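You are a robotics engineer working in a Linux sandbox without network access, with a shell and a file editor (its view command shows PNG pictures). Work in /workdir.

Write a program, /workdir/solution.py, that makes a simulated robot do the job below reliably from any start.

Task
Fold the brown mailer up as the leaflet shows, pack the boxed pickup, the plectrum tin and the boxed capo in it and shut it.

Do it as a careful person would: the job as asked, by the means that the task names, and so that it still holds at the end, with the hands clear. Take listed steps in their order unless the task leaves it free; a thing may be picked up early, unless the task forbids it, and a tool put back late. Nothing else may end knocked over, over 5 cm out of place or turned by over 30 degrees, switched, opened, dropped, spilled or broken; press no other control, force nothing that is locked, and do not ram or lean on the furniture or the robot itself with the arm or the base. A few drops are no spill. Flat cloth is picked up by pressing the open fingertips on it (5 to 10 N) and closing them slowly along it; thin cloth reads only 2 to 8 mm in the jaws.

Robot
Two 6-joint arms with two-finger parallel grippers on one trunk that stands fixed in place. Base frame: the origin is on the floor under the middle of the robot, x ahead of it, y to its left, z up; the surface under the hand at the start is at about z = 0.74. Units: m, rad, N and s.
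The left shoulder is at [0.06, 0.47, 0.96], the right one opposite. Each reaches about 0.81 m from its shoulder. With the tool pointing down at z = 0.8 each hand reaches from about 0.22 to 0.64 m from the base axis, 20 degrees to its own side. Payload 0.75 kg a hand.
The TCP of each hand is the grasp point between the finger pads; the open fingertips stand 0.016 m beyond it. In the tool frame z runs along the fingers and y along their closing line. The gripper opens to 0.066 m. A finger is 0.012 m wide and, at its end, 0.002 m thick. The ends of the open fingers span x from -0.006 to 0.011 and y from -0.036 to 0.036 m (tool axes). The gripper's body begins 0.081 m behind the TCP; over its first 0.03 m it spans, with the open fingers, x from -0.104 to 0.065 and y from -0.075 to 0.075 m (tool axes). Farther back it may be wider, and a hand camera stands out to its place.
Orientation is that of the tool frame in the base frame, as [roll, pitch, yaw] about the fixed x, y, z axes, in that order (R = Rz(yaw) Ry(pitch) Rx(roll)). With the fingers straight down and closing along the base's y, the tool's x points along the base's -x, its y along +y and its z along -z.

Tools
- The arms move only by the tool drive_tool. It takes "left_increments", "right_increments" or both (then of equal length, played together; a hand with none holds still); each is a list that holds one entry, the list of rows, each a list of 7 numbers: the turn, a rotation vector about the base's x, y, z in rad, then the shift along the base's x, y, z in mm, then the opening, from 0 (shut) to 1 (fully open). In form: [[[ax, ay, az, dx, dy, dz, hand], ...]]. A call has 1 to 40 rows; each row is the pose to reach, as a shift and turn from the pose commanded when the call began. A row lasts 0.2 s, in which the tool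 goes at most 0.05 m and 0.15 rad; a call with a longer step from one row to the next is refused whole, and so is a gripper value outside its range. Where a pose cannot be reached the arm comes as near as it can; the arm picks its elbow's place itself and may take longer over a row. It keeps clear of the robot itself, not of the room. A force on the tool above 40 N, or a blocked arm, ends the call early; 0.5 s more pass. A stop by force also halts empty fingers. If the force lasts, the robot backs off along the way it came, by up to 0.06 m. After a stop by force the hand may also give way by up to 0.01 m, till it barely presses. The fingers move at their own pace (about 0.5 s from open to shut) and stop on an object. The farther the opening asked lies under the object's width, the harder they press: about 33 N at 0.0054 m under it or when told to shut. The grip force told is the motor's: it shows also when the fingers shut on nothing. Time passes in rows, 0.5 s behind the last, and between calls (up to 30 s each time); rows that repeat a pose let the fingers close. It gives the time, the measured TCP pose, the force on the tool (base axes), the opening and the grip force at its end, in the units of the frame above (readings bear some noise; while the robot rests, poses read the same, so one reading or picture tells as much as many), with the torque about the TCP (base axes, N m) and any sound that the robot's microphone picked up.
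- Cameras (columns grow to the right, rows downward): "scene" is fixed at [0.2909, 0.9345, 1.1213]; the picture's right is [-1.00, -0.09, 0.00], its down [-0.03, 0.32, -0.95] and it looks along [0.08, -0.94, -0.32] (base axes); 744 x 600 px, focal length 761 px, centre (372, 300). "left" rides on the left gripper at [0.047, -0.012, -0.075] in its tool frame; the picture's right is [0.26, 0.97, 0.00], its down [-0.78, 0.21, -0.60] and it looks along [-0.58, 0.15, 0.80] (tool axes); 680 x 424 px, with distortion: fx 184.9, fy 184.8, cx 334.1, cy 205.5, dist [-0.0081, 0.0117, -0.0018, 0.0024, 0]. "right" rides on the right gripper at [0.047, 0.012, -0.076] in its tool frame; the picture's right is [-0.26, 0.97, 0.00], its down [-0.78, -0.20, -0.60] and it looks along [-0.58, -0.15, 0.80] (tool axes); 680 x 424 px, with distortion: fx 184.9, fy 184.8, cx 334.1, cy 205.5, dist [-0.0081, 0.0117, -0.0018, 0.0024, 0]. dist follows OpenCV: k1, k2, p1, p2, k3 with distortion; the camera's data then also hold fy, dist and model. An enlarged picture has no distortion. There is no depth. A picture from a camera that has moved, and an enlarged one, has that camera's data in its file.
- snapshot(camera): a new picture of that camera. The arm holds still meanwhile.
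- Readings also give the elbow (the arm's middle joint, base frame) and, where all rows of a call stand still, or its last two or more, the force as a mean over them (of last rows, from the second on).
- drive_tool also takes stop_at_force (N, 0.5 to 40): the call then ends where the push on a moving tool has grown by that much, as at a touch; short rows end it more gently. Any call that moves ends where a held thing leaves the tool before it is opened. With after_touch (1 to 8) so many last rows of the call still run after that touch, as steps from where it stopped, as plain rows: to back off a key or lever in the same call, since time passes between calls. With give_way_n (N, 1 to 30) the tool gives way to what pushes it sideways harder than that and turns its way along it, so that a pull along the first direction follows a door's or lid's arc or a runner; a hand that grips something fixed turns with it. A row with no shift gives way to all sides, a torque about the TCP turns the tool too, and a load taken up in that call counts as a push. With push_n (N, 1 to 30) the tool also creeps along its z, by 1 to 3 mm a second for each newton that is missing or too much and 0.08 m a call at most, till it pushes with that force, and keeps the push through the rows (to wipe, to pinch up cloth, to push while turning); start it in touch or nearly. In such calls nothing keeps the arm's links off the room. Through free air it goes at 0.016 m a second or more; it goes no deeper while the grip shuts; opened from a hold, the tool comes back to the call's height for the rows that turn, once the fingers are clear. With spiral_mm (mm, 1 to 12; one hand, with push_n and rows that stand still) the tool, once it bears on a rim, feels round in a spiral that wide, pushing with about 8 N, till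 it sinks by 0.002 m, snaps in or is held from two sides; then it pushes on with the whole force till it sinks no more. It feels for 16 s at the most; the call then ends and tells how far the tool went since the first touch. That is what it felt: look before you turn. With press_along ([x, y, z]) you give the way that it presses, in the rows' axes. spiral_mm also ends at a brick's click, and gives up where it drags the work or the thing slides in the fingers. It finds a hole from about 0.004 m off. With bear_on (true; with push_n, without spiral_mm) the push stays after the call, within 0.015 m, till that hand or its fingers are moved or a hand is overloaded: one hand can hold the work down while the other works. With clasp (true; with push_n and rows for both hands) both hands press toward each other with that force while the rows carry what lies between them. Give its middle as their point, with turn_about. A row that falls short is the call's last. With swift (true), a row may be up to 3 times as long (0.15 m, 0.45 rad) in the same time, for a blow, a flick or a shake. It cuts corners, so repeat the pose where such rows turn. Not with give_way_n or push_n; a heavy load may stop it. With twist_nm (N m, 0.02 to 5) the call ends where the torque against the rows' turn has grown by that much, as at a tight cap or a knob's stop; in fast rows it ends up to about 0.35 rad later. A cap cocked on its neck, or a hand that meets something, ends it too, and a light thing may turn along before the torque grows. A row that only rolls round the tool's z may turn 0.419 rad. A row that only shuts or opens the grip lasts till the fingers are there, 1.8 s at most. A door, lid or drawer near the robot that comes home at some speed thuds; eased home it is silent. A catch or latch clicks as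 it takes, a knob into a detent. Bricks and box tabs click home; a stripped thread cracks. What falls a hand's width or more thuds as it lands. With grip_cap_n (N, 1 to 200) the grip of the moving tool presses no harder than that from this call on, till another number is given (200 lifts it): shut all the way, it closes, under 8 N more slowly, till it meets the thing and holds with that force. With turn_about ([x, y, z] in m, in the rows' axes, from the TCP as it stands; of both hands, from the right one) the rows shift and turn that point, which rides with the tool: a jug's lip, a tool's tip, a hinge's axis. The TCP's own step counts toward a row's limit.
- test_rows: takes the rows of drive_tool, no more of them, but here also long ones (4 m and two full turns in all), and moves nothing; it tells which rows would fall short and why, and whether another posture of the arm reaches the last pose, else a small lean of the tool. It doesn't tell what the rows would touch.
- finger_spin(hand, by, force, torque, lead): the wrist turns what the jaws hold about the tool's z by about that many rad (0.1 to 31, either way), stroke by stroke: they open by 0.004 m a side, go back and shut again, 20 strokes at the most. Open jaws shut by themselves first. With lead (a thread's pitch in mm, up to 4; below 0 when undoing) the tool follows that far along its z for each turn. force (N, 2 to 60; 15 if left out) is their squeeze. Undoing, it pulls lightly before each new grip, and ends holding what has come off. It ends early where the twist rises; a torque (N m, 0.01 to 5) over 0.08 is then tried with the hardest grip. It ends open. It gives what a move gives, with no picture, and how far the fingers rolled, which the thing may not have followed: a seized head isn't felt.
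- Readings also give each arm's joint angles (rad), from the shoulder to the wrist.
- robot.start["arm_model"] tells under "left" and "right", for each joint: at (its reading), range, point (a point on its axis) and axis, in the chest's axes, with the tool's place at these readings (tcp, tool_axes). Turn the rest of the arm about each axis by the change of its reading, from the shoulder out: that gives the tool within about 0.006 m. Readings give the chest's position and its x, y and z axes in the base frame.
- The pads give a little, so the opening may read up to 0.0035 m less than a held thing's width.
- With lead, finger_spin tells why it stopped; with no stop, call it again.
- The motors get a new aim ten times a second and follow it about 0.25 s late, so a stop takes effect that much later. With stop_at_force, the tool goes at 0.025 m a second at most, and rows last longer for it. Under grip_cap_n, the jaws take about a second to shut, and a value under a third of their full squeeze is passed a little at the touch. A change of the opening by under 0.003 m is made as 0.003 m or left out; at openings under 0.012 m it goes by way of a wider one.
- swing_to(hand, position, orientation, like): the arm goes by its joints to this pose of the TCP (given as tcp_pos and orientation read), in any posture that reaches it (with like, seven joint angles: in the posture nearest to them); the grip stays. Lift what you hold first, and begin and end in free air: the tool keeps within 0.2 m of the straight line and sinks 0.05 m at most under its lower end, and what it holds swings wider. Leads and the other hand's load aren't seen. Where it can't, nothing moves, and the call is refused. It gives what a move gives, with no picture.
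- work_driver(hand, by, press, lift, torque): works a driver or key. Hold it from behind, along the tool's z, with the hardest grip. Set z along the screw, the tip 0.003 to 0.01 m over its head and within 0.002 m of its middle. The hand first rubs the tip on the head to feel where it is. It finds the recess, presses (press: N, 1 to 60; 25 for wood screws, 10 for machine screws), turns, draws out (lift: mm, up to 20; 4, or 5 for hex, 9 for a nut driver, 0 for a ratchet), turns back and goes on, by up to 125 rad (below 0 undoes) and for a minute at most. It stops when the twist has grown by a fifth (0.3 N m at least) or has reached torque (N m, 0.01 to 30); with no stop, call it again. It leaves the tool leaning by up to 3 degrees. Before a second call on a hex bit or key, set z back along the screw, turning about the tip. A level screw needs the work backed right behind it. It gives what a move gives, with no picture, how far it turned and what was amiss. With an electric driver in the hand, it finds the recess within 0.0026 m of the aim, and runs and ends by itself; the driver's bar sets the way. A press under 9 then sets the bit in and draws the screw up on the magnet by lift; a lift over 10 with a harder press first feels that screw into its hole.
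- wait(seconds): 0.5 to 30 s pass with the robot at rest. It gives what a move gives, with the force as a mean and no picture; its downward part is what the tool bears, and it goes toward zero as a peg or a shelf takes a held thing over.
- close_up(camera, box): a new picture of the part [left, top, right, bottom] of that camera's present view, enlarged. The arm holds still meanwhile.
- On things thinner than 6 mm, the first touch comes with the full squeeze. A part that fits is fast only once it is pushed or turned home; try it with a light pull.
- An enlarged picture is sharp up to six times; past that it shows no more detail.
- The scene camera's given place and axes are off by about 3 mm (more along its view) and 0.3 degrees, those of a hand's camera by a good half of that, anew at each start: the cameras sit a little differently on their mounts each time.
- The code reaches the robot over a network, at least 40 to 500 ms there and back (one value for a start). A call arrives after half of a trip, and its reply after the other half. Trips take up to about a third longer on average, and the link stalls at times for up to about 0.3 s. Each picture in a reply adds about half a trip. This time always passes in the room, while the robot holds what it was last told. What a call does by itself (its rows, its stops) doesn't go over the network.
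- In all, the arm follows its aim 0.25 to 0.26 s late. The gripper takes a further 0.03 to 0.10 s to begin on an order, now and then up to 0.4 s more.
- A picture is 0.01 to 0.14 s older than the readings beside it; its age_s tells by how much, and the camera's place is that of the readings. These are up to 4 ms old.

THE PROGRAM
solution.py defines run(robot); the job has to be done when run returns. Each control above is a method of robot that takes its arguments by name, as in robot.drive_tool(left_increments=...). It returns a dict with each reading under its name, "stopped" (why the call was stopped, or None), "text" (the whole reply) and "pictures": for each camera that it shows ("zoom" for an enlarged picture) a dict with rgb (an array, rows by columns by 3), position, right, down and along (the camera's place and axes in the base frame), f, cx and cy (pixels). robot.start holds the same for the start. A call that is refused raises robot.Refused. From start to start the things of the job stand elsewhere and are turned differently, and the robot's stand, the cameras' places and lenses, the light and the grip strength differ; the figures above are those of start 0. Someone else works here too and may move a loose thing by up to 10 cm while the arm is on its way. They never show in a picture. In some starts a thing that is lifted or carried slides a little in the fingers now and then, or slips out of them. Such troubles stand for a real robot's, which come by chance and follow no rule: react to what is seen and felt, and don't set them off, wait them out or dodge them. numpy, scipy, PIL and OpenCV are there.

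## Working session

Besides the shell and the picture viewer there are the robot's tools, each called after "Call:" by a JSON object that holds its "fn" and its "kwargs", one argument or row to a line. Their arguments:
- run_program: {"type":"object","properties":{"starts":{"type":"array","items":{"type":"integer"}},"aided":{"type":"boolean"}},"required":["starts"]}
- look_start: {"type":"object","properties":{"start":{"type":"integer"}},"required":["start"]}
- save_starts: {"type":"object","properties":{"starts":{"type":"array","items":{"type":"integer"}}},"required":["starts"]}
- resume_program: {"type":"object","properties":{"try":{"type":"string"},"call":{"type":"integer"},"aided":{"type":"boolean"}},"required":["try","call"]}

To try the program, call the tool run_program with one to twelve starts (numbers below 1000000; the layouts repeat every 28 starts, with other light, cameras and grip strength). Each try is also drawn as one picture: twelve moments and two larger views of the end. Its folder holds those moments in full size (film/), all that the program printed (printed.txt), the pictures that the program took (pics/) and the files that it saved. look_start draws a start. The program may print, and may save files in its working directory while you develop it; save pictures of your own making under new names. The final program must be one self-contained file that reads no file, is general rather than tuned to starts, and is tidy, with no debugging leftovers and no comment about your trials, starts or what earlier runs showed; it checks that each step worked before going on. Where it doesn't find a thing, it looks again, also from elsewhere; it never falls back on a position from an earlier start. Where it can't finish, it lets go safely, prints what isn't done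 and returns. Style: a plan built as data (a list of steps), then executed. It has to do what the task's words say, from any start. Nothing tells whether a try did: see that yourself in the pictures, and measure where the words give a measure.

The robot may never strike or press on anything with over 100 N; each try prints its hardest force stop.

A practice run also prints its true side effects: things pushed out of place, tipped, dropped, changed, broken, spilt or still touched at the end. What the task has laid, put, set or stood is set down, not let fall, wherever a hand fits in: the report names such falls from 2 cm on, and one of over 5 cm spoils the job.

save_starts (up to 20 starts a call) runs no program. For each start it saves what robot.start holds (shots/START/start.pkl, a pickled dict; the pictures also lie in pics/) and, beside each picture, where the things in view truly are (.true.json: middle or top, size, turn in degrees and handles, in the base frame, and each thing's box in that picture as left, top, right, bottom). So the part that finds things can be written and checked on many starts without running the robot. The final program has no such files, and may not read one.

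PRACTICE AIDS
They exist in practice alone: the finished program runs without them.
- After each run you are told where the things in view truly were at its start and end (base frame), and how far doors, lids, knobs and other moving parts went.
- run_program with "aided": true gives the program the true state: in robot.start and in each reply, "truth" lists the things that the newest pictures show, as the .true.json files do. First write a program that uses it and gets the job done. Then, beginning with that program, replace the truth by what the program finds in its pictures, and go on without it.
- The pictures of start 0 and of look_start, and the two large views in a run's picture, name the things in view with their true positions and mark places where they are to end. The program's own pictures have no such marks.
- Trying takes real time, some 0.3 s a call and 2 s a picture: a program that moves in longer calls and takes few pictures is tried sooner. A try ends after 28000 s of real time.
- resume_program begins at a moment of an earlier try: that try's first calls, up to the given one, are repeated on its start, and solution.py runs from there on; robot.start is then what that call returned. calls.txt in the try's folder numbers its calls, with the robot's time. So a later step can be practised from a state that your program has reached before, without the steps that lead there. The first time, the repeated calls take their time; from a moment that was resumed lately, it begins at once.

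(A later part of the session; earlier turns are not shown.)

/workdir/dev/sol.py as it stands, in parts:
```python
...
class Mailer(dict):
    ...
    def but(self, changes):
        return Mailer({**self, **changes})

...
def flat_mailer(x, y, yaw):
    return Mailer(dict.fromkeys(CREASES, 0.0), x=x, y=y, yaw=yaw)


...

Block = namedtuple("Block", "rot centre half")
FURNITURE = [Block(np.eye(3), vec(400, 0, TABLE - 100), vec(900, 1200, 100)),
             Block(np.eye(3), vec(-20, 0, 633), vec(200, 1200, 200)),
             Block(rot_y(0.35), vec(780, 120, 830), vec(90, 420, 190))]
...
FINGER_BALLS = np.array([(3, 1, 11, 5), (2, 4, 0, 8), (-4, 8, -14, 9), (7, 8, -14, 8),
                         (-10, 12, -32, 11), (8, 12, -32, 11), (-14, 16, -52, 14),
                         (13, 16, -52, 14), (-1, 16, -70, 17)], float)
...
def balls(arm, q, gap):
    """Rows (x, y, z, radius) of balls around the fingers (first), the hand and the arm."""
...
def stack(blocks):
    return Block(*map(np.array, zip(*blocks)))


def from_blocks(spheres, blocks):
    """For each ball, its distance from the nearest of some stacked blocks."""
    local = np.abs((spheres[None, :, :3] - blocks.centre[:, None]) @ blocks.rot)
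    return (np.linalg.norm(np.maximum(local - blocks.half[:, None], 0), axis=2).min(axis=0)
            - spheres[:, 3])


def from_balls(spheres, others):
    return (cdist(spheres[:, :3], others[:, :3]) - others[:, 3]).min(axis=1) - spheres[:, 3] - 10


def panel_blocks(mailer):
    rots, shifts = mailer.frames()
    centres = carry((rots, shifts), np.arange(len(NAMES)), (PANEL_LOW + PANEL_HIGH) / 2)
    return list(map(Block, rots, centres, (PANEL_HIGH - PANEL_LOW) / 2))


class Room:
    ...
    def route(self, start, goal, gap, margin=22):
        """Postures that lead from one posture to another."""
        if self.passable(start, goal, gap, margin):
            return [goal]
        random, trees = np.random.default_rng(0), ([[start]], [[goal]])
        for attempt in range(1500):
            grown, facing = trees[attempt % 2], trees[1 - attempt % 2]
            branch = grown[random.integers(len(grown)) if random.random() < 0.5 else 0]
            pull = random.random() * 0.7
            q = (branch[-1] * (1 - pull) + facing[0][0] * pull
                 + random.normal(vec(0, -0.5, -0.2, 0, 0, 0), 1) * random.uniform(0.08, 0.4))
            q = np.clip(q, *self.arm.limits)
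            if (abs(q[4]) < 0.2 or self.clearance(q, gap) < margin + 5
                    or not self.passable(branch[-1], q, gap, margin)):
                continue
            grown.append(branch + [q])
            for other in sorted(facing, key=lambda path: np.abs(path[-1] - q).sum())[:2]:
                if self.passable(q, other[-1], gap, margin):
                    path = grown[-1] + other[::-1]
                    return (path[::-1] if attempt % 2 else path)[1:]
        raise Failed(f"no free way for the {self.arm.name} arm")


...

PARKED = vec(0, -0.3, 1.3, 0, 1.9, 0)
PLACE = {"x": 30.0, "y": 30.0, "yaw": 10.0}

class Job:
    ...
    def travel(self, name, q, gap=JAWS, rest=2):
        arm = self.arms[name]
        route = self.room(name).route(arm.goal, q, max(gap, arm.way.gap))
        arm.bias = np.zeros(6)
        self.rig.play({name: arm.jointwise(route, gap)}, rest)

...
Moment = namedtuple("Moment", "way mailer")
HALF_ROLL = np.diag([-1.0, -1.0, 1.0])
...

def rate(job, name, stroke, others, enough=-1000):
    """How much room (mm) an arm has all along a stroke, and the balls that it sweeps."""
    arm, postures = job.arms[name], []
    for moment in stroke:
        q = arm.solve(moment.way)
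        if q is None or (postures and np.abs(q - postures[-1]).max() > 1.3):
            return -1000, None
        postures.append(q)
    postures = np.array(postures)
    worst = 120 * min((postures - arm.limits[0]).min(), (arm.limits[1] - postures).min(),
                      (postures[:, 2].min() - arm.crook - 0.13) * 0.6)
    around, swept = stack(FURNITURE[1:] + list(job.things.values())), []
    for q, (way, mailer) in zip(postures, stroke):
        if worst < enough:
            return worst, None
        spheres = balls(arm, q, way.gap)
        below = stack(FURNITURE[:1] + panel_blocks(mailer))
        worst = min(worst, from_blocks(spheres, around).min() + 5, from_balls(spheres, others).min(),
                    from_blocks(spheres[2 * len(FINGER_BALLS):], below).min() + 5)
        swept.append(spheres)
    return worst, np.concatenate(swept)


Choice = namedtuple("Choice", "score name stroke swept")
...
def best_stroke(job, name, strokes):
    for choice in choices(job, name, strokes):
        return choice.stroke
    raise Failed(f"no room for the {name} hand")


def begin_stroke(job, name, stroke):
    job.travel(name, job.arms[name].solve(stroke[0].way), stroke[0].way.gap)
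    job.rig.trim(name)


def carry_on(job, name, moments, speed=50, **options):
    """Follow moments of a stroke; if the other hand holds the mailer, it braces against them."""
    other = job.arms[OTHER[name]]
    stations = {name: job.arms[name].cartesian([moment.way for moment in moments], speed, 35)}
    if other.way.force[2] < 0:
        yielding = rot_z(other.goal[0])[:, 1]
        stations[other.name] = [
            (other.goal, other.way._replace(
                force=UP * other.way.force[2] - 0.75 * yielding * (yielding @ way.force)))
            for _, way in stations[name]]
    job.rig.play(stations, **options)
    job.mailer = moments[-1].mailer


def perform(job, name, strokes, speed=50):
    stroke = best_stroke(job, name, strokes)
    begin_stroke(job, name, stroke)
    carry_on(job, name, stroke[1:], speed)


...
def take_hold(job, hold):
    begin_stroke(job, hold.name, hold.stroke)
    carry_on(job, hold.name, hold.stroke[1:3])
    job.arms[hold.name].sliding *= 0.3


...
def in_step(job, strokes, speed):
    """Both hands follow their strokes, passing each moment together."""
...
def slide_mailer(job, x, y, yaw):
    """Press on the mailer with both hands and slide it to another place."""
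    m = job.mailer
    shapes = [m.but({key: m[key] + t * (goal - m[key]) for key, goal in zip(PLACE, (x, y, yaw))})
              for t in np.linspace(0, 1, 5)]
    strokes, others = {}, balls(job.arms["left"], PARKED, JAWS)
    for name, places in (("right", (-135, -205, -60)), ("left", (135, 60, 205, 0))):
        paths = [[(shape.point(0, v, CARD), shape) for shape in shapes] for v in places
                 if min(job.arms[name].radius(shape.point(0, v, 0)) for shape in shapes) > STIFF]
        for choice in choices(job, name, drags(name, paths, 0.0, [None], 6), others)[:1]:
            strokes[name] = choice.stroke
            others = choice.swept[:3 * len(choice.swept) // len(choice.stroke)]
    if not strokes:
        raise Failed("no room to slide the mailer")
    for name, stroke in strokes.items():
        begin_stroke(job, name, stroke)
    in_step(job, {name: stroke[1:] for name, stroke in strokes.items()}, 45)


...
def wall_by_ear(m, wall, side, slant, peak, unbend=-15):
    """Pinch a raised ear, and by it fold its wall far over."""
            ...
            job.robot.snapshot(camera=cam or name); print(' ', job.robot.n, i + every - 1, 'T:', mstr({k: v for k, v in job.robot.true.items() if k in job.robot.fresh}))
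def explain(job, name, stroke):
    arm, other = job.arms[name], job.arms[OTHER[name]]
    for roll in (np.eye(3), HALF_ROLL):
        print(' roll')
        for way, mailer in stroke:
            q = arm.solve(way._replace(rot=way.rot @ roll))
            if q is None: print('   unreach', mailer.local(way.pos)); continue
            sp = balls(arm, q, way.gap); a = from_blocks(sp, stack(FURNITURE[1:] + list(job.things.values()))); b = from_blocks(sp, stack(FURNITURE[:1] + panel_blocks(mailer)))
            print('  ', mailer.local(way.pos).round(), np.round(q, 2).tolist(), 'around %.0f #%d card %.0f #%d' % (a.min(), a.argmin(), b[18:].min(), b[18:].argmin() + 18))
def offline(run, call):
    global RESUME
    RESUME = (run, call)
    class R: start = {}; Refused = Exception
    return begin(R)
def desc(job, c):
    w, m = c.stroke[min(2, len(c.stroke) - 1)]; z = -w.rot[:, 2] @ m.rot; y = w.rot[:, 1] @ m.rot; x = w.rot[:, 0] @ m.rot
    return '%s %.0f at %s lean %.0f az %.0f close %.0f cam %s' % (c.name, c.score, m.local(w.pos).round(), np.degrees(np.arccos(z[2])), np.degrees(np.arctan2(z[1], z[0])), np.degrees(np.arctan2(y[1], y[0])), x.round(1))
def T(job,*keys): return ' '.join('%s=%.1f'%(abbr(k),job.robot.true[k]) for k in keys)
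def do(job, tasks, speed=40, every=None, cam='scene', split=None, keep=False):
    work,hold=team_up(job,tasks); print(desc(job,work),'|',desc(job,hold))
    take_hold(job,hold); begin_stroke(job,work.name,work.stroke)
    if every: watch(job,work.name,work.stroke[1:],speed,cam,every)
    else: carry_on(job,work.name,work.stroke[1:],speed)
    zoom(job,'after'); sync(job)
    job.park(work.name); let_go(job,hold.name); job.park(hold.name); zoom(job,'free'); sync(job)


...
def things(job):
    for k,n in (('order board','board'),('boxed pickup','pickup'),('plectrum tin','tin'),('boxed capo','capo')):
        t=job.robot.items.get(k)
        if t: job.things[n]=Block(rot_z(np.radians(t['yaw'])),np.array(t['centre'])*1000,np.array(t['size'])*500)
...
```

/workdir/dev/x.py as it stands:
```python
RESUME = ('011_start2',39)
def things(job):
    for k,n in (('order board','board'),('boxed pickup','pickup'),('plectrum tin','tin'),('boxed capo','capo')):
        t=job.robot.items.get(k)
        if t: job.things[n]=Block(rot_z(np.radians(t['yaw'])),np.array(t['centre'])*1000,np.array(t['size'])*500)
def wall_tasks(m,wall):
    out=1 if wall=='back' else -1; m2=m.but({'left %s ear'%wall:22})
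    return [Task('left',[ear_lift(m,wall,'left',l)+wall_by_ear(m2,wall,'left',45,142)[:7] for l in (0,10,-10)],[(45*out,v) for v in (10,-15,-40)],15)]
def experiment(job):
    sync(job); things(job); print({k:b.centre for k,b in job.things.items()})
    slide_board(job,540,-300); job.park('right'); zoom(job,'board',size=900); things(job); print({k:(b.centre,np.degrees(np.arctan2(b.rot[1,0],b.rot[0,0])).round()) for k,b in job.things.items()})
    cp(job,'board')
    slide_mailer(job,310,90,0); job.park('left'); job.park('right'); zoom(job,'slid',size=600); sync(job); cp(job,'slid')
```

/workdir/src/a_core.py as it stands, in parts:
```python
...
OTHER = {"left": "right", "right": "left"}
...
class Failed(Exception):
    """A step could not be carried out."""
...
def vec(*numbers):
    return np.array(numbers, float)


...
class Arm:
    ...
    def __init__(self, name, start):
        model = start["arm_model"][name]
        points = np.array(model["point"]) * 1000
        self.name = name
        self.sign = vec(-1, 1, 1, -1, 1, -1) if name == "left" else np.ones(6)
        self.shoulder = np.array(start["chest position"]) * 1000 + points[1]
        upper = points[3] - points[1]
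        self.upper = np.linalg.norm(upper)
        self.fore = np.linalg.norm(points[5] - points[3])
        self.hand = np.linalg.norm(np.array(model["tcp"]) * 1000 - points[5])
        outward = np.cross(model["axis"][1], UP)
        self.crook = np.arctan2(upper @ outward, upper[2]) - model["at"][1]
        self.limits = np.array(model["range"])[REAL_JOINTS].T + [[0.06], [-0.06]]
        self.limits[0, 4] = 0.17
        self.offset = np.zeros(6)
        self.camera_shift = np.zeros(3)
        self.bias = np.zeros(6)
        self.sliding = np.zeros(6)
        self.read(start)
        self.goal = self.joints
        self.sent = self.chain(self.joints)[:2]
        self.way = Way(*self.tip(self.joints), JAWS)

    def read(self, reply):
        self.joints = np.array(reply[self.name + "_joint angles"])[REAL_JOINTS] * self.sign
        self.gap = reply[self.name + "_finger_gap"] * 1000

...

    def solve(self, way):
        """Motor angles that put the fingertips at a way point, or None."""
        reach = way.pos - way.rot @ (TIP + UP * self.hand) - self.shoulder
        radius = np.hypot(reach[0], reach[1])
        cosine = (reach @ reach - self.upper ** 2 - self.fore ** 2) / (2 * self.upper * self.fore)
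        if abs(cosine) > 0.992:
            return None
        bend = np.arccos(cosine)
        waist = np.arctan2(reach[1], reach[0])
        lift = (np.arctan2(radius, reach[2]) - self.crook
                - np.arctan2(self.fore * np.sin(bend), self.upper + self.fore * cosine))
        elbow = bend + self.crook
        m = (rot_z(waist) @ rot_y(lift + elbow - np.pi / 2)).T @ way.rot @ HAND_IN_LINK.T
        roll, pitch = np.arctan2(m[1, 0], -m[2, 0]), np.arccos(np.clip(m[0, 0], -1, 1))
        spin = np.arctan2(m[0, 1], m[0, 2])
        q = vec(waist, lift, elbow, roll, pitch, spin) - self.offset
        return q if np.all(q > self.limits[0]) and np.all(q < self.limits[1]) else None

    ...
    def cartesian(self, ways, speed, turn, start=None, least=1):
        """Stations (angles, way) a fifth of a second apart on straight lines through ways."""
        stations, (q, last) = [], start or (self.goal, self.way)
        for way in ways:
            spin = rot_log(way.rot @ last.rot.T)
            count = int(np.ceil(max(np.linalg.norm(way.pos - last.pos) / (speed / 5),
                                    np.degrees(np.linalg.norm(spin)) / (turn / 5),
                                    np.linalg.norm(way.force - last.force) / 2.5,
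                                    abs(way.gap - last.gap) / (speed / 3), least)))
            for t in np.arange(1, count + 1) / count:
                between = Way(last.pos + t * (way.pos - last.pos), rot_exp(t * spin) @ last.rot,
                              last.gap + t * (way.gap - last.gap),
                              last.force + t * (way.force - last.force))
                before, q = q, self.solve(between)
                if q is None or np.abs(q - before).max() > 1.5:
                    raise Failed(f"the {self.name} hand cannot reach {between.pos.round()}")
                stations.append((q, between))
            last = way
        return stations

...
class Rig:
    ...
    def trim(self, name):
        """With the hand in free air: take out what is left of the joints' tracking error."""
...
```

```bash
cd /workdir; python3 - <<'E'
s=open('src/a_core.py').read()
s=s.replace("        self.limits[0, 4] = 0.17\n","")
s=s.replace('''    def solve(self, way):
        """Motor angles that put the fingertips at a way point, or None."""''','''    def solve(self, way, bent=1):
        """Motor angles for a way point with the wrist bent one way or the other, or None."""''')
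s=s.replace('''        roll, pitch = np.arctan2(m[1, 0], -m[2, 0]), np.arccos(np.clip(m[0, 0], -1, 1))
        spin = np.arctan2(m[0, 1], m[0, 2])
        q = vec(waist, lift, elbow, roll, pitch, spin) - self.offset
        return q if np.all(q > self.limits[0]) and np.all(q < self.limits[1]) else None''','''        roll, spin = np.arctan2(bent * vec(m[1, 0], m[0, 1]), bent * vec(-m[2, 0], m[0, 2]))
        pitch = bent * np.arccos(np.clip(m[0, 0], -1, 1))
        q = vec(waist, lift, elbow, roll, pitch, spin) - self.offset
        within = np.all(q > self.limits[0]) and np.all(q < self.limits[1])
        return q if within and abs(pitch) > 0.15 else None''')
s=s.replace("before, q = q, self.solve(between)","before, q = q, self.solve(between, np.sign(q[4]))")
open('src/a_core.py','w').write(s)
s=open('src/d_room.py').read()
s=s.replace('''        """Postures that lead from one posture to another."""
''','''        """Postures that lead from one posture to another."""
        if start[4] * goal[4] < 0:
            near, far = (vec(goal[0] / 3, *PARKED[1:3], 0, 0.4 * np.sign(q[4]), goal[5] / 2)
                         for q in (start, goal))
            return self.route(start, near, gap) + [far] + self.route(far, goal, gap)
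''').replace("if (abs(q[4]) < 0.2 or self","if (q[4] * np.sign(goal[4]) < 0.25 or self")
s=s.replace('Block = namedtuple','PARKED = vec(0, -0.3, 1.3, 0, 1.9, 0)\nBlock = namedtuple',1)
open('src/d_room.py','w').write(s)
s=open('src/f_job.py').read()
s=s.replace("PARKED = vec(0, -0.3, 1.3, 0, 1.9, 0)\n","")
open('src/f_job.py','w').write(s)
s=open('src/g_stroke.py').read()
a=s.index('def rate('); b=s.index('def carry_on(')
s=s[:a]+'''Choice = namedtuple("Choice", "score name stroke start swept")


def rate(job, name, stroke, bent, others):
    """A stroke with the room (mm) that an arm has all along it, or None if there is none."""
    arm, postures = job.arms[name], []
    for moment in stroke:
        q = arm.solve(moment.way, bent)
        if q is None or (postures and np.abs(q - postures[-1]).max() > 1.3):
            return None
        postures.append(q)
    postures = np.array(postures)
    worst = 120 * min((postures - arm.limits[0]).min(), (arm.limits[1] - postures).min(),
                      (postures[:, 2].min() - arm.crook - 0.13) * 0.6,
                      (np.abs(postures[:, 4]).min() - 0.2) * 0.6)
    around, swept = stack(FURNITURE[1:] + list(job.things.values())), []
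    for q, (way, mailer) in zip(postures, stroke):
        spheres = balls(arm, q, way.gap)
        below = stack(FURNITURE[:1] + panel_blocks(mailer))
        worst = min(worst, from_blocks(spheres, around).min() + 5, from_balls(spheres, others).min(),
                    from_blocks(spheres[2 * len(FINGER_BALLS):], below).min() + 5)
        if worst < 0:
            return None
        swept.append(spheres)
    return Choice(worst, name, stroke, postures[0], np.concatenate(swept))


def choices(job, name, strokes, others=None, ample=15, dislike=0.3):
    """The strokes that an arm has room for, best first; earlier ones are preferred."""
    other = job.arms[OTHER[name]]
    others = balls(other, other.goal, other.way.gap) if others is None else others
    found = []
    for rank, stroke in enumerate(strokes):
        rolled = [Moment(way._replace(rot=way.rot @ HALF_ROLL), mailer) for way, mailer in stroke]
        for option, bent in itertools.product((stroke, rolled), (1, -1)):
            choice = rate(job, name, option, bent, others)
            if choice:
                twist = abs(choice.start[5]) / 3 + max(abs(choice.start[3]) - 2, 0) + 1 - bent
                found.append(choice._replace(score=min(choice.score, ample) - dislike * rank - twist))
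        if found and max(choice.score for choice in found) > ample - dislike * rank - 1:
            break
    return sorted(found, key=lambda choice: -choice.score)


def best_choice(job, name, strokes):
    for choice in choices(job, name, strokes):
        return choice
    raise Failed(f"no room for the {name} hand")


def get_ready(job, choice):
    job.travel(choice.name, choice.start, choice.stroke[0].way.gap)
    job.rig.trim(choice.name)


'''+s[b:]
s=s.replace('''    stroke = best_stroke(job, name, strokes)
    begin_stroke(job, name, stroke)
    carry_on(job, name, stroke[1:], speed)''','''    choice = best_choice(job, name, strokes)
    get_ready(job, choice)
    carry_on(job, name, choice.stroke[1:], speed)''')
s=s.replace("begin_stroke(job, hold.name, hold.stroke)","get_ready(job, hold)")
s=s.replace('''            strokes[name] = choice.stroke
''','''            get_ready(job, choice)
            strokes[name] = choice.stroke[1:]
''').replace('''    for name, stroke in strokes.items():
        begin_stroke(job, name, stroke)
    in_step(job, {name: stroke[1:] for name, stroke in strokes.items()}, 45)''','''    in_step(job, strokes, 45)''')
open('src/g_stroke.py','w').write(s)
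s=open('dev/hook.py').read()
s=s.replace("def explain(job, name, stroke):","def explain(job, name, stroke, bent=1, rolls=(0,1)):").replace("for roll in (np.eye(3), HALF_ROLL):","for roll in [(np.eye(3), HALF_ROLL)[i] for i in rolls]:").replace("q = arm.solve(way._replace(rot=way.rot @ roll))","q = arm.solve(way._replace(rot=way.rot @ roll), bent)")
s=s.replace("close %.0f cam %s' % (","close %.0f cam %s q345 %s' % (").replace("x.round(1))","x.round(1), c.start[3:].round(1))").replace("begin_stroke(job,work.name,work.stroke)","get_ready(job,work)")
open('dev/hook.py','w').write(s)
E
sh dev/build.sh dev/hook.py dev/x.py; cat > /tmp/t.py <<'E'
import sys; sys.path.insert(0,'/workdir/dev')
from sol import *
job=offline('011_start2',39); print([job.robot.items[k] for k in ('mailer leaflet','t-shirt')]); print(job.arms['left'].limits)
job.things={}
for wall,Ps in (('back',[(x,y,a) for x in (300,330) for y in (60,120) for a in (-30,-15,0,15,30)]),('front',[(x,y,a) for x in (380,430) for y in (20,80) for a in (-45,-30,-15,0)])):
  for P in Ps:
    m=job.mailer=flat_mailer(*P).but({'back':85*(wall=='front')})
    out=[]
    for sl in (35,45,55):
        c=choices(job,'left',[wall_by_ear(m.but({'left %s ear'%wall:22}),wall,'left',sl,142)],ample=30); out.append('%d: %s'%(sl,' '.join('%.0f%s'%(x.score,'+-'[int(x.start[4]<0)]) for x in c)))
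    print(wall,P,out)
E
python3 /tmp/t.py
```

```text
[{'name': 'mailer leaflet', 'centre': [0.748, 0.168, 0.873], 'size': [0.42, 0.193, 0.265], 'yaw': -82.0, 'tilt': 0, 'foot_top_z': [0.74, 1.005]}, {'name': 't-shirt', 'centre': [0.548, 0.605, 0.751], 'corners': [[0.712, 0.464, 0.752], [0.71, 0.747, 0.75], [0.391, 0.743, 0.766], [0.389, 0.468, 0.747]], 'top_z': 0.773, 'own_corners': [[0.705, 0.65, 0.749], [0.705, 0.558, 0.75], [0.603, 0.505, 0.75], [0.603, 0.706, 0.75]], 'lies_open': 0.29, 'neck': [0.731, 0.605, 0.742]}]
[[-3.  -1.8  0.1 -3.   0.2 -3. ]
 [ 3.   1.2  3.   3.   2.1  3. ]]
back (300, 60, -30) ['35: ', '45: ', '55: ']
back (300, 60, -15) ['35: ', '45: ', '55: ']
back (300, 60, 0) ['35: ', '45: ', '55: ']
back (300, 60, 15) ['35: ', '45: ', '55: ']
back (300, 60, 30) ['35: ', '45: ', '55: ']
back (300, 120, -30) ['35: ', '45: ', '55: ']
back (300, 120, -15) ['35: ', '45: ', '55: ']
back (300, 120, 0) ['35: ', '45: ', '55: ']
back (300, 120, 15) ['35: ', '45: ', '55: ']
back (300, 120, 30) ['35: ', '45: ', '55: ']
back (330, 60, -30) ['35: ', '45: ', '55: ']
back (330, 60, -15) ['35: ', '45: ', '55: ']
back (330, 60, 0) ['35: ', '45: ', '55: ']
back (330, 60, 15) ['35: ', '45: ', '55: ']
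back (330, 60, 30) ['35: ', '45: ', '55: ']
back (330, 120, -30) ['35: ', '45: ', '55: ']
back (330, 120, -15) ['35: ', '45: ', '55: ']
back (330, 120, 0) ['35: ', '45: ', '55: ']
back (330, 120, 15) ['35: ', '45: ', '55: ']
back (330, 120, 30) ['35: ', '45: ', '55: ']
front (380, 20, -45) ['35: ', '45: ', '55: ']
front (380, 20, -30) ['35: ', '45: ', '55: ']
front (380, 20, -15) ['35: ', '45: ', '55: ']
front (380, 20, 0) ['35: ', '45: ', '55: ']
front (380, 80, -45) ['35: ', '45: ', '55: ']
front (380, 80, -30) ['35: ', '45: ', '55: ']
front (380, 80, -15) ['35: ', '45: ', '55: ']
front (380, 80, 0) ['35: ', '45: ', '55: ']
front (430, 20, -45) ['35: ', '45: ', '55: ']
front (430, 20, -30) ['35: ', '45: ', '55: ']
front (430, 20, -15) ['35: ', '45: ', '55: ']
front (430, 20, 0) ['35: ', '45: ', '55: ']
front (430, 80, -45) ['35: ', '45: ', '55: ']
front (430, 80, -30) ['35: ', '45: ', '55: ']
front (430, 80, -15) ['35: ', '45: 4+', '55: ']
front (430, 80, 0) ['35: ', '45: ', '55: ']
```

```bash
cd /workdir; ls; wc -l src/*.py dev/*.py
```

```text
dev
pics
runs
shots
solution.py
src
start0
   270 src/a_core.py
    84 src/b_model.py
   249 src/c_vision.py
    99 src/d_room.py
    95 src/f_job.py
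   210 src/g_stroke.py
    52 src/h_fold.py
    48 dev/cal.py
    24 dev/cal2.py
    20 dev/e1.py
    16 dev/e2.py
    29 dev/e3.py
    24 dev/e4.py
    14 dev/fing.py
    21 dev/fr.py
    10 dev/fr2.py
    20 dev/ft.py
   112 dev/hook.py
    29 dev/kin.py
    25 dev/lay.py
    71 dev/lib0.py
    21 dev/model.py
    11 dev/mont.py
    10 dev/mos.py
    44 dev/rect.py
    18 dev/sheet.py
  1198 dev/sol.py
    21 dev/t1.py
    32 dev/t2.py
    15 dev/t3.py
    11 dev/t4.py
     7 dev/t5.py
    18 dev/top.py
    13 dev/x.py
    40 dev/x_ear.py
    50 dev/x_ear2.py
    45 dev/x_law.py
  3076 total
```

```bash
cd /workdir; cat src/a_core.py
```

```text
"""Fold the brown mailer, pack the pickup, the tin and the capo, and shut it.

Lengths are in millimetres, forces in newtons, and angles in degrees except those of joints.
The mailer's own axes are u (towards the lid), v (to the left) and w (up from the table).
"""
import copy
import itertools
from collections import namedtuple

import cv2
import numpy as np
from scipy.spatial.distance import cdist
from scipy.spatial.transform import Rotation

TABLE = 740.0
SIDES = {"left": 1, "right": -1}
OTHER = {"left": "right", "right": "left"}
UP = np.array([0.0, 0.0, 1.0])


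class Failed(Exception):
    """A step could not be carried out."""


# ------------------------------------------------------------------ geometry

def vec(*numbers):
    return np.array(numbers, float)


def unit(v):
    return np.asarray(v, float) / np.linalg.norm(v)


def sind(a):
    return np.sin(np.radians(a))


def cosd(a):
    return np.cos(np.radians(a))


def rot_x(a):
    c, s = np.cos(a), np.sin(a)
    return np.array([[1, 0, 0], [0, c, -s], [0, s, c]])


def rot_y(a):
    c, s = np.cos(a), np.sin(a)
    return np.array([[c, 0, s], [0, 1, 0], [-s, 0, c]])


def rot_z(a):
    c, s = np.cos(a), np.sin(a)
    return np.array([[c, -s, 0], [s, c, 0], [0, 0, 1]])


def rot_exp(v):
    return cv2.Rodrigues(np.asarray(v, float))[0]


def rot_log(matrix):
    return Rotation.from_matrix(matrix).as_rotvec()


def attitude(azimuth, lean, closing):
    """Tool axes of a hand that leans towards an azimuth, its jaws closing along another one."""
    z = -vec(cosd(azimuth) * sind(lean), sind(azimuth) * sind(lean), cosd(lean))
    x = unit(np.cross(vec(cosd(closing), sind(closing), 0), z))
    return np.stack([x, np.cross(z, x), z], axis=1)


# ------------------------------------------------------------------ the arms

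JAWS = 66.0
TIP = vec(3.5, 0, 16)
STIFFNESS = vec(50, 265, 227, 78, 37, 10.4) * 1e3
SAG = vec(0, 3.0, 1.6, 14, 8, 0) * 1e-6
FRICTION = vec(2.2, 4.0, 4.5, 2.0, 2.5, 2.0) * 1e-3
FRICTION_PER_LOAD = vec(0, 1.2, 0.4, 0, 0, 0) * 1e-6
HAND_IN_LINK = np.array([[0, 0, 1.0], [0, 1, 0], [-1, 0, 0]])
REAL_JOINTS = [0, 1, 3, 4, 5, 6]

# A place for the point between the fingertips, with the opening and the force to press with.
Way = namedtuple("Way", "pos rot gap force", defaults=(0.0, np.zeros(3)))


class Arm:
    """Kinematics of one arm, its calibration, and what it has last been told."""

    def __init__(self, name, start):
        model = start["arm_model"][name]
        points = np.array(model["point"]) * 1000
        self.name = name
        self.sign = vec(-1, 1, 1, -1, 1, -1) if name == "left" else np.ones(6)
        self.shoulder = np.array(start["chest position"]) * 1000 + points[1]
        upper = points[3] - points[1]
        self.upper = np.linalg.norm(upper)
        self.fore = np.linalg.norm(points[5] - points[3])
        self.hand = np.linalg.norm(np.array(model["tcp"]) * 1000 - points[5])
        outward = np.cross(model["axis"][1], UP)
        self.crook = np.arctan2(upper @ outward, upper[2]) - model["at"][1]
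        self.limits = np.array(model["range"])[REAL_JOINTS].T + [[0.06], [-0.06]]
        self.offset = np.zeros(6)
        self.camera_shift = np.zeros(3)
        self.bias = np.zeros(6)
        self.sliding = np.zeros(6)
        self.read(start)
        self.goal = self.joints
        self.sent = self.chain(self.joints)[:2]
        self.way = Way(*self.tip(self.joints), JAWS)

    def read(self, reply):
        self.joints = np.array(reply[self.name + "_joint angles"])[REAL_JOINTS] * self.sign
        self.gap = reply[self.name + "_finger_gap"] * 1000

    def chain(self, q):
        """TCP, tool axes, joint axes and joint points at the joint angles q."""
        waist = rot_z(q[0])
        elbow = self.shoulder + waist @ rot_y(q[1] + self.crook)[:, 2] * self.upper
        fore = waist @ rot_y(q[1] + q[2] - np.pi / 2)
        wrist = elbow + fore[:, 0] * self.fore
        rolled = fore @ rot_x(q[3])
        bent = rolled @ rot_y(q[4])
        rot = bent @ rot_x(q[5]) @ HAND_IN_LINK
        axes = np.array([UP, waist[:, 1], waist[:, 1], fore[:, 0], rolled[:, 1], bent[:, 0]])
        points = np.array([self.shoulder, self.shoulder, elbow, wrist, wrist, wrist])
        return wrist + rot[:, 2] * self.hand, rot, axes, points

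    def tip(self, q=None):
        """True pose of the point between the fingertips at motor angles q (the present ones)."""
        pos, rot = self.chain((self.joints if q is None else q) + self.offset)[:2]
        return pos + rot @ TIP, rot

    def radius(self, pos):
        return np.linalg.norm((pos - self.shoulder)[:2])

    def solve(self, way, bent=1):
        """Motor angles for a way point with the wrist bent one way or the other, or None."""
        reach = way.pos - way.rot @ (TIP + UP * self.hand) - self.shoulder
        radius = np.hypot(reach[0], reach[1])
        cosine = (reach @ reach - self.upper ** 2 - self.fore ** 2) / (2 * self.upper * self.fore)
        if abs(cosine) > 0.992:
            return None
        bend = np.arccos(cosine)
        waist = np.arctan2(reach[1], reach[0])
        lift = (np.arctan2(radius, reach[2]) - self.crook
                - np.arctan2(self.fore * np.sin(bend), self.upper + self.fore * cosine))
        elbow = bend + self.crook
        m = (rot_z(waist) @ rot_y(lift + elbow - np.pi / 2)).T @ way.rot @ HAND_IN_LINK.T
        roll, spin = np.arctan2(bent * vec(m[1, 0], m[0, 1]), bent * vec(-m[2, 0], m[0, 2]))
        pitch = bent * np.arccos(np.clip(m[0, 0], -1, 1))
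        q = vec(waist, lift, elbow, roll, pitch, spin) - self.offset
        within = np.all(q > self.limits[0]) and np.all(q < self.limits[1])
        return q if within and abs(pitch) > 0.15 else None

    def aim(self, q, force):
        """Angles to command so that the soft joints come to rest at q, pressing with force."""
        pos, rot, axes, points = self.chain(q)
        masses = ((7.85, (points[1] + points[2]) / 2, 2), (7.35, (points[2] + points[3]) / 2, 3),
                  (8.8, points[3] + rot @ vec(-8, 0, 85), 6))
        weight = np.zeros(6)
        for newtons, centre, carriers in masses:
            weight[:carriers] -= (newtons * np.cross(axes, centre - points)[:, 2])[:carriers]
        pressing = np.cross(axes, pos + rot @ TIP - points) @ force
        friction = FRICTION + FRICTION_PER_LOAD * np.abs(weight)
        return q + self.bias - SAG * weight + friction * self.sliding + pressing / STIFFNESS

    def cartesian(self, ways, speed, turn, start=None, least=1):
        """Stations (angles, way) a fifth of a second apart on straight lines through ways."""
        stations, (q, last) = [], start or (self.goal, self.way)
        for way in ways:
            spin = rot_log(way.rot @ last.rot.T)
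            count = int(np.ceil(max(np.linalg.norm(way.pos - last.pos) / (speed / 5),
                                    np.degrees(np.linalg.norm(spin)) / (turn / 5),
                                    np.linalg.norm(way.force - last.force) / 2.5,
                                    abs(way.gap - last.gap) / (speed / 3), least)))
            for t in np.arange(1, count + 1) / count:
                between = Way(last.pos + t * (way.pos - last.pos), rot_exp(t * spin) @ last.rot,
                              last.gap + t * (way.gap - last.gap),
                              last.force + t * (way.force - last.force))
                before, q = q, self.solve(between, np.sign(q[4]))
                if q is None or np.abs(q - before).max() > 1.5:
                    raise Failed(f"the {self.name} hand cannot reach {between.pos.round()}")
                stations.append((q, between))
            last = way
        return stations

    def jointwise(self, postures, gap):
        """Stations on straight lines in joint space through postures."""
        stations, last = [], self.goal
        for q in postures:
            poses = [self.tip(last + t * (q - last)) for t in np.linspace(0, 1, 7)]
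            count = int(np.ceil(max(max(np.linalg.norm(b[0] - a[0]) / 38,
                                        np.linalg.norm(rot_log(b[1] @ a[1].T)) / 0.13)
                                    for a, b in zip(poses, poses[1:])) * 6 + 1e-6))
            count = max(count, int(np.abs(q - last).max() / 0.2) + 1)
            for t in np.arange(1, count + 1) / count:
                between = last + t * (q - last)
                stations.append((between, Way(*self.tip(between), gap)))
            last = q
        return stations

    def commands(self, stations):
        """TCP poses and openings to send for stations, each within a row's reach of the last."""
        poses, (pos, rot) = [], self.sent
        for q, way in stations:
            self.sliding = np.clip(self.sliding + (q - self.goal) / 0.003, -1, 1)
            self.goal, self.way = q, way
            new_pos, new_rot = self.chain(self.aim(q, way.force))[:2]
            spin = rot_log(new_rot @ rot.T)
            count = int(max(np.linalg.norm(new_pos - pos) / 49, np.linalg.norm(spin) / 0.147)) + 1
            poses += [(pos + t * (new_pos - pos), rot_exp(t * spin) @ rot, way.gap)
                      for t in np.arange(1, count + 1) / count]
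            pos, rot = new_pos, new_rot
        return poses


class Rig:
    """Both arms behind the robot's controls."""

    def __init__(self, robot):
        self.robot = robot
        self.arms = {name: Arm(name, robot.start) for name in SIDES}
        self.reply = robot.start

    def take(self, reply):
        self.reply = reply
        for arm in self.arms.values():
            arm.read(reply)

    def swing(self, name, q):
        """Go to a posture by an absolute command, which tells what the arm is aiming at."""
        arm = self.arms[name]
        arm.sliding, arm.bias = np.sign(q - arm.joints), np.zeros(6)
        arm.sent = arm.chain(arm.aim(q, np.zeros(3)))[:2]
        self.take(self.robot.swing_to(
            hand=name, position=(arm.sent[0] / 1000).tolist(),
            orientation=Rotation.from_matrix(arm.sent[1]).as_euler("xyz").tolist(),
            like=np.insert(q * arm.sign, 2, 0).tolist()))
        arm.goal, arm.way = q, Way(*arm.tip(q), arm.way.gap)

    def play(self, stations, rest=1, **options):
        """Send the stations of one or both arms, then stand still for some rows."""
        poses = {name: self.arms[name].commands(part) for name, part in stations.items()}
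        total = max(map(len, poses.values())) + rest
        for first in range(0, total, 40):
            rows = {}
            for name, part in poses.items():
                arm = self.arms[name]
                chunk = [part[min(i, len(part) - 1)] for i in range(first, min(first + 40, total))]
                rows[name + "_increments"] = [[
                    [*rot_log(rot @ arm.sent[1].T).tolist(), *(pos - arm.sent[0]).tolist(),
                     float(np.clip(gap / JAWS, 0, 1))] for pos, rot, gap in chunk]]
                arm.sent = chunk[-1][:2]
            self.take(self.robot.drive_tool(**rows, **options))
            if self.reply["stopped"]:
                raise Failed(self.reply["stopped"])

    def follow(self, name, ways, speed=60, turn=35, **options):
        self.play({name: self.arms[name].cartesian(ways, speed, turn)}, **options)

    def trim(self, name):
        """With the hand in free air: take out what is left of the joints' tracking error."""
        arm = self.arms[name]
        if np.linalg.norm(arm.tip()[0] - arm.way.pos) > 1.2:
            goal, way = arm.goal, arm.way
            arm.bias = arm.bias + goal - arm.joints
            arm.goal = arm.joints
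            self.play({name: [(goal, way)]})
```

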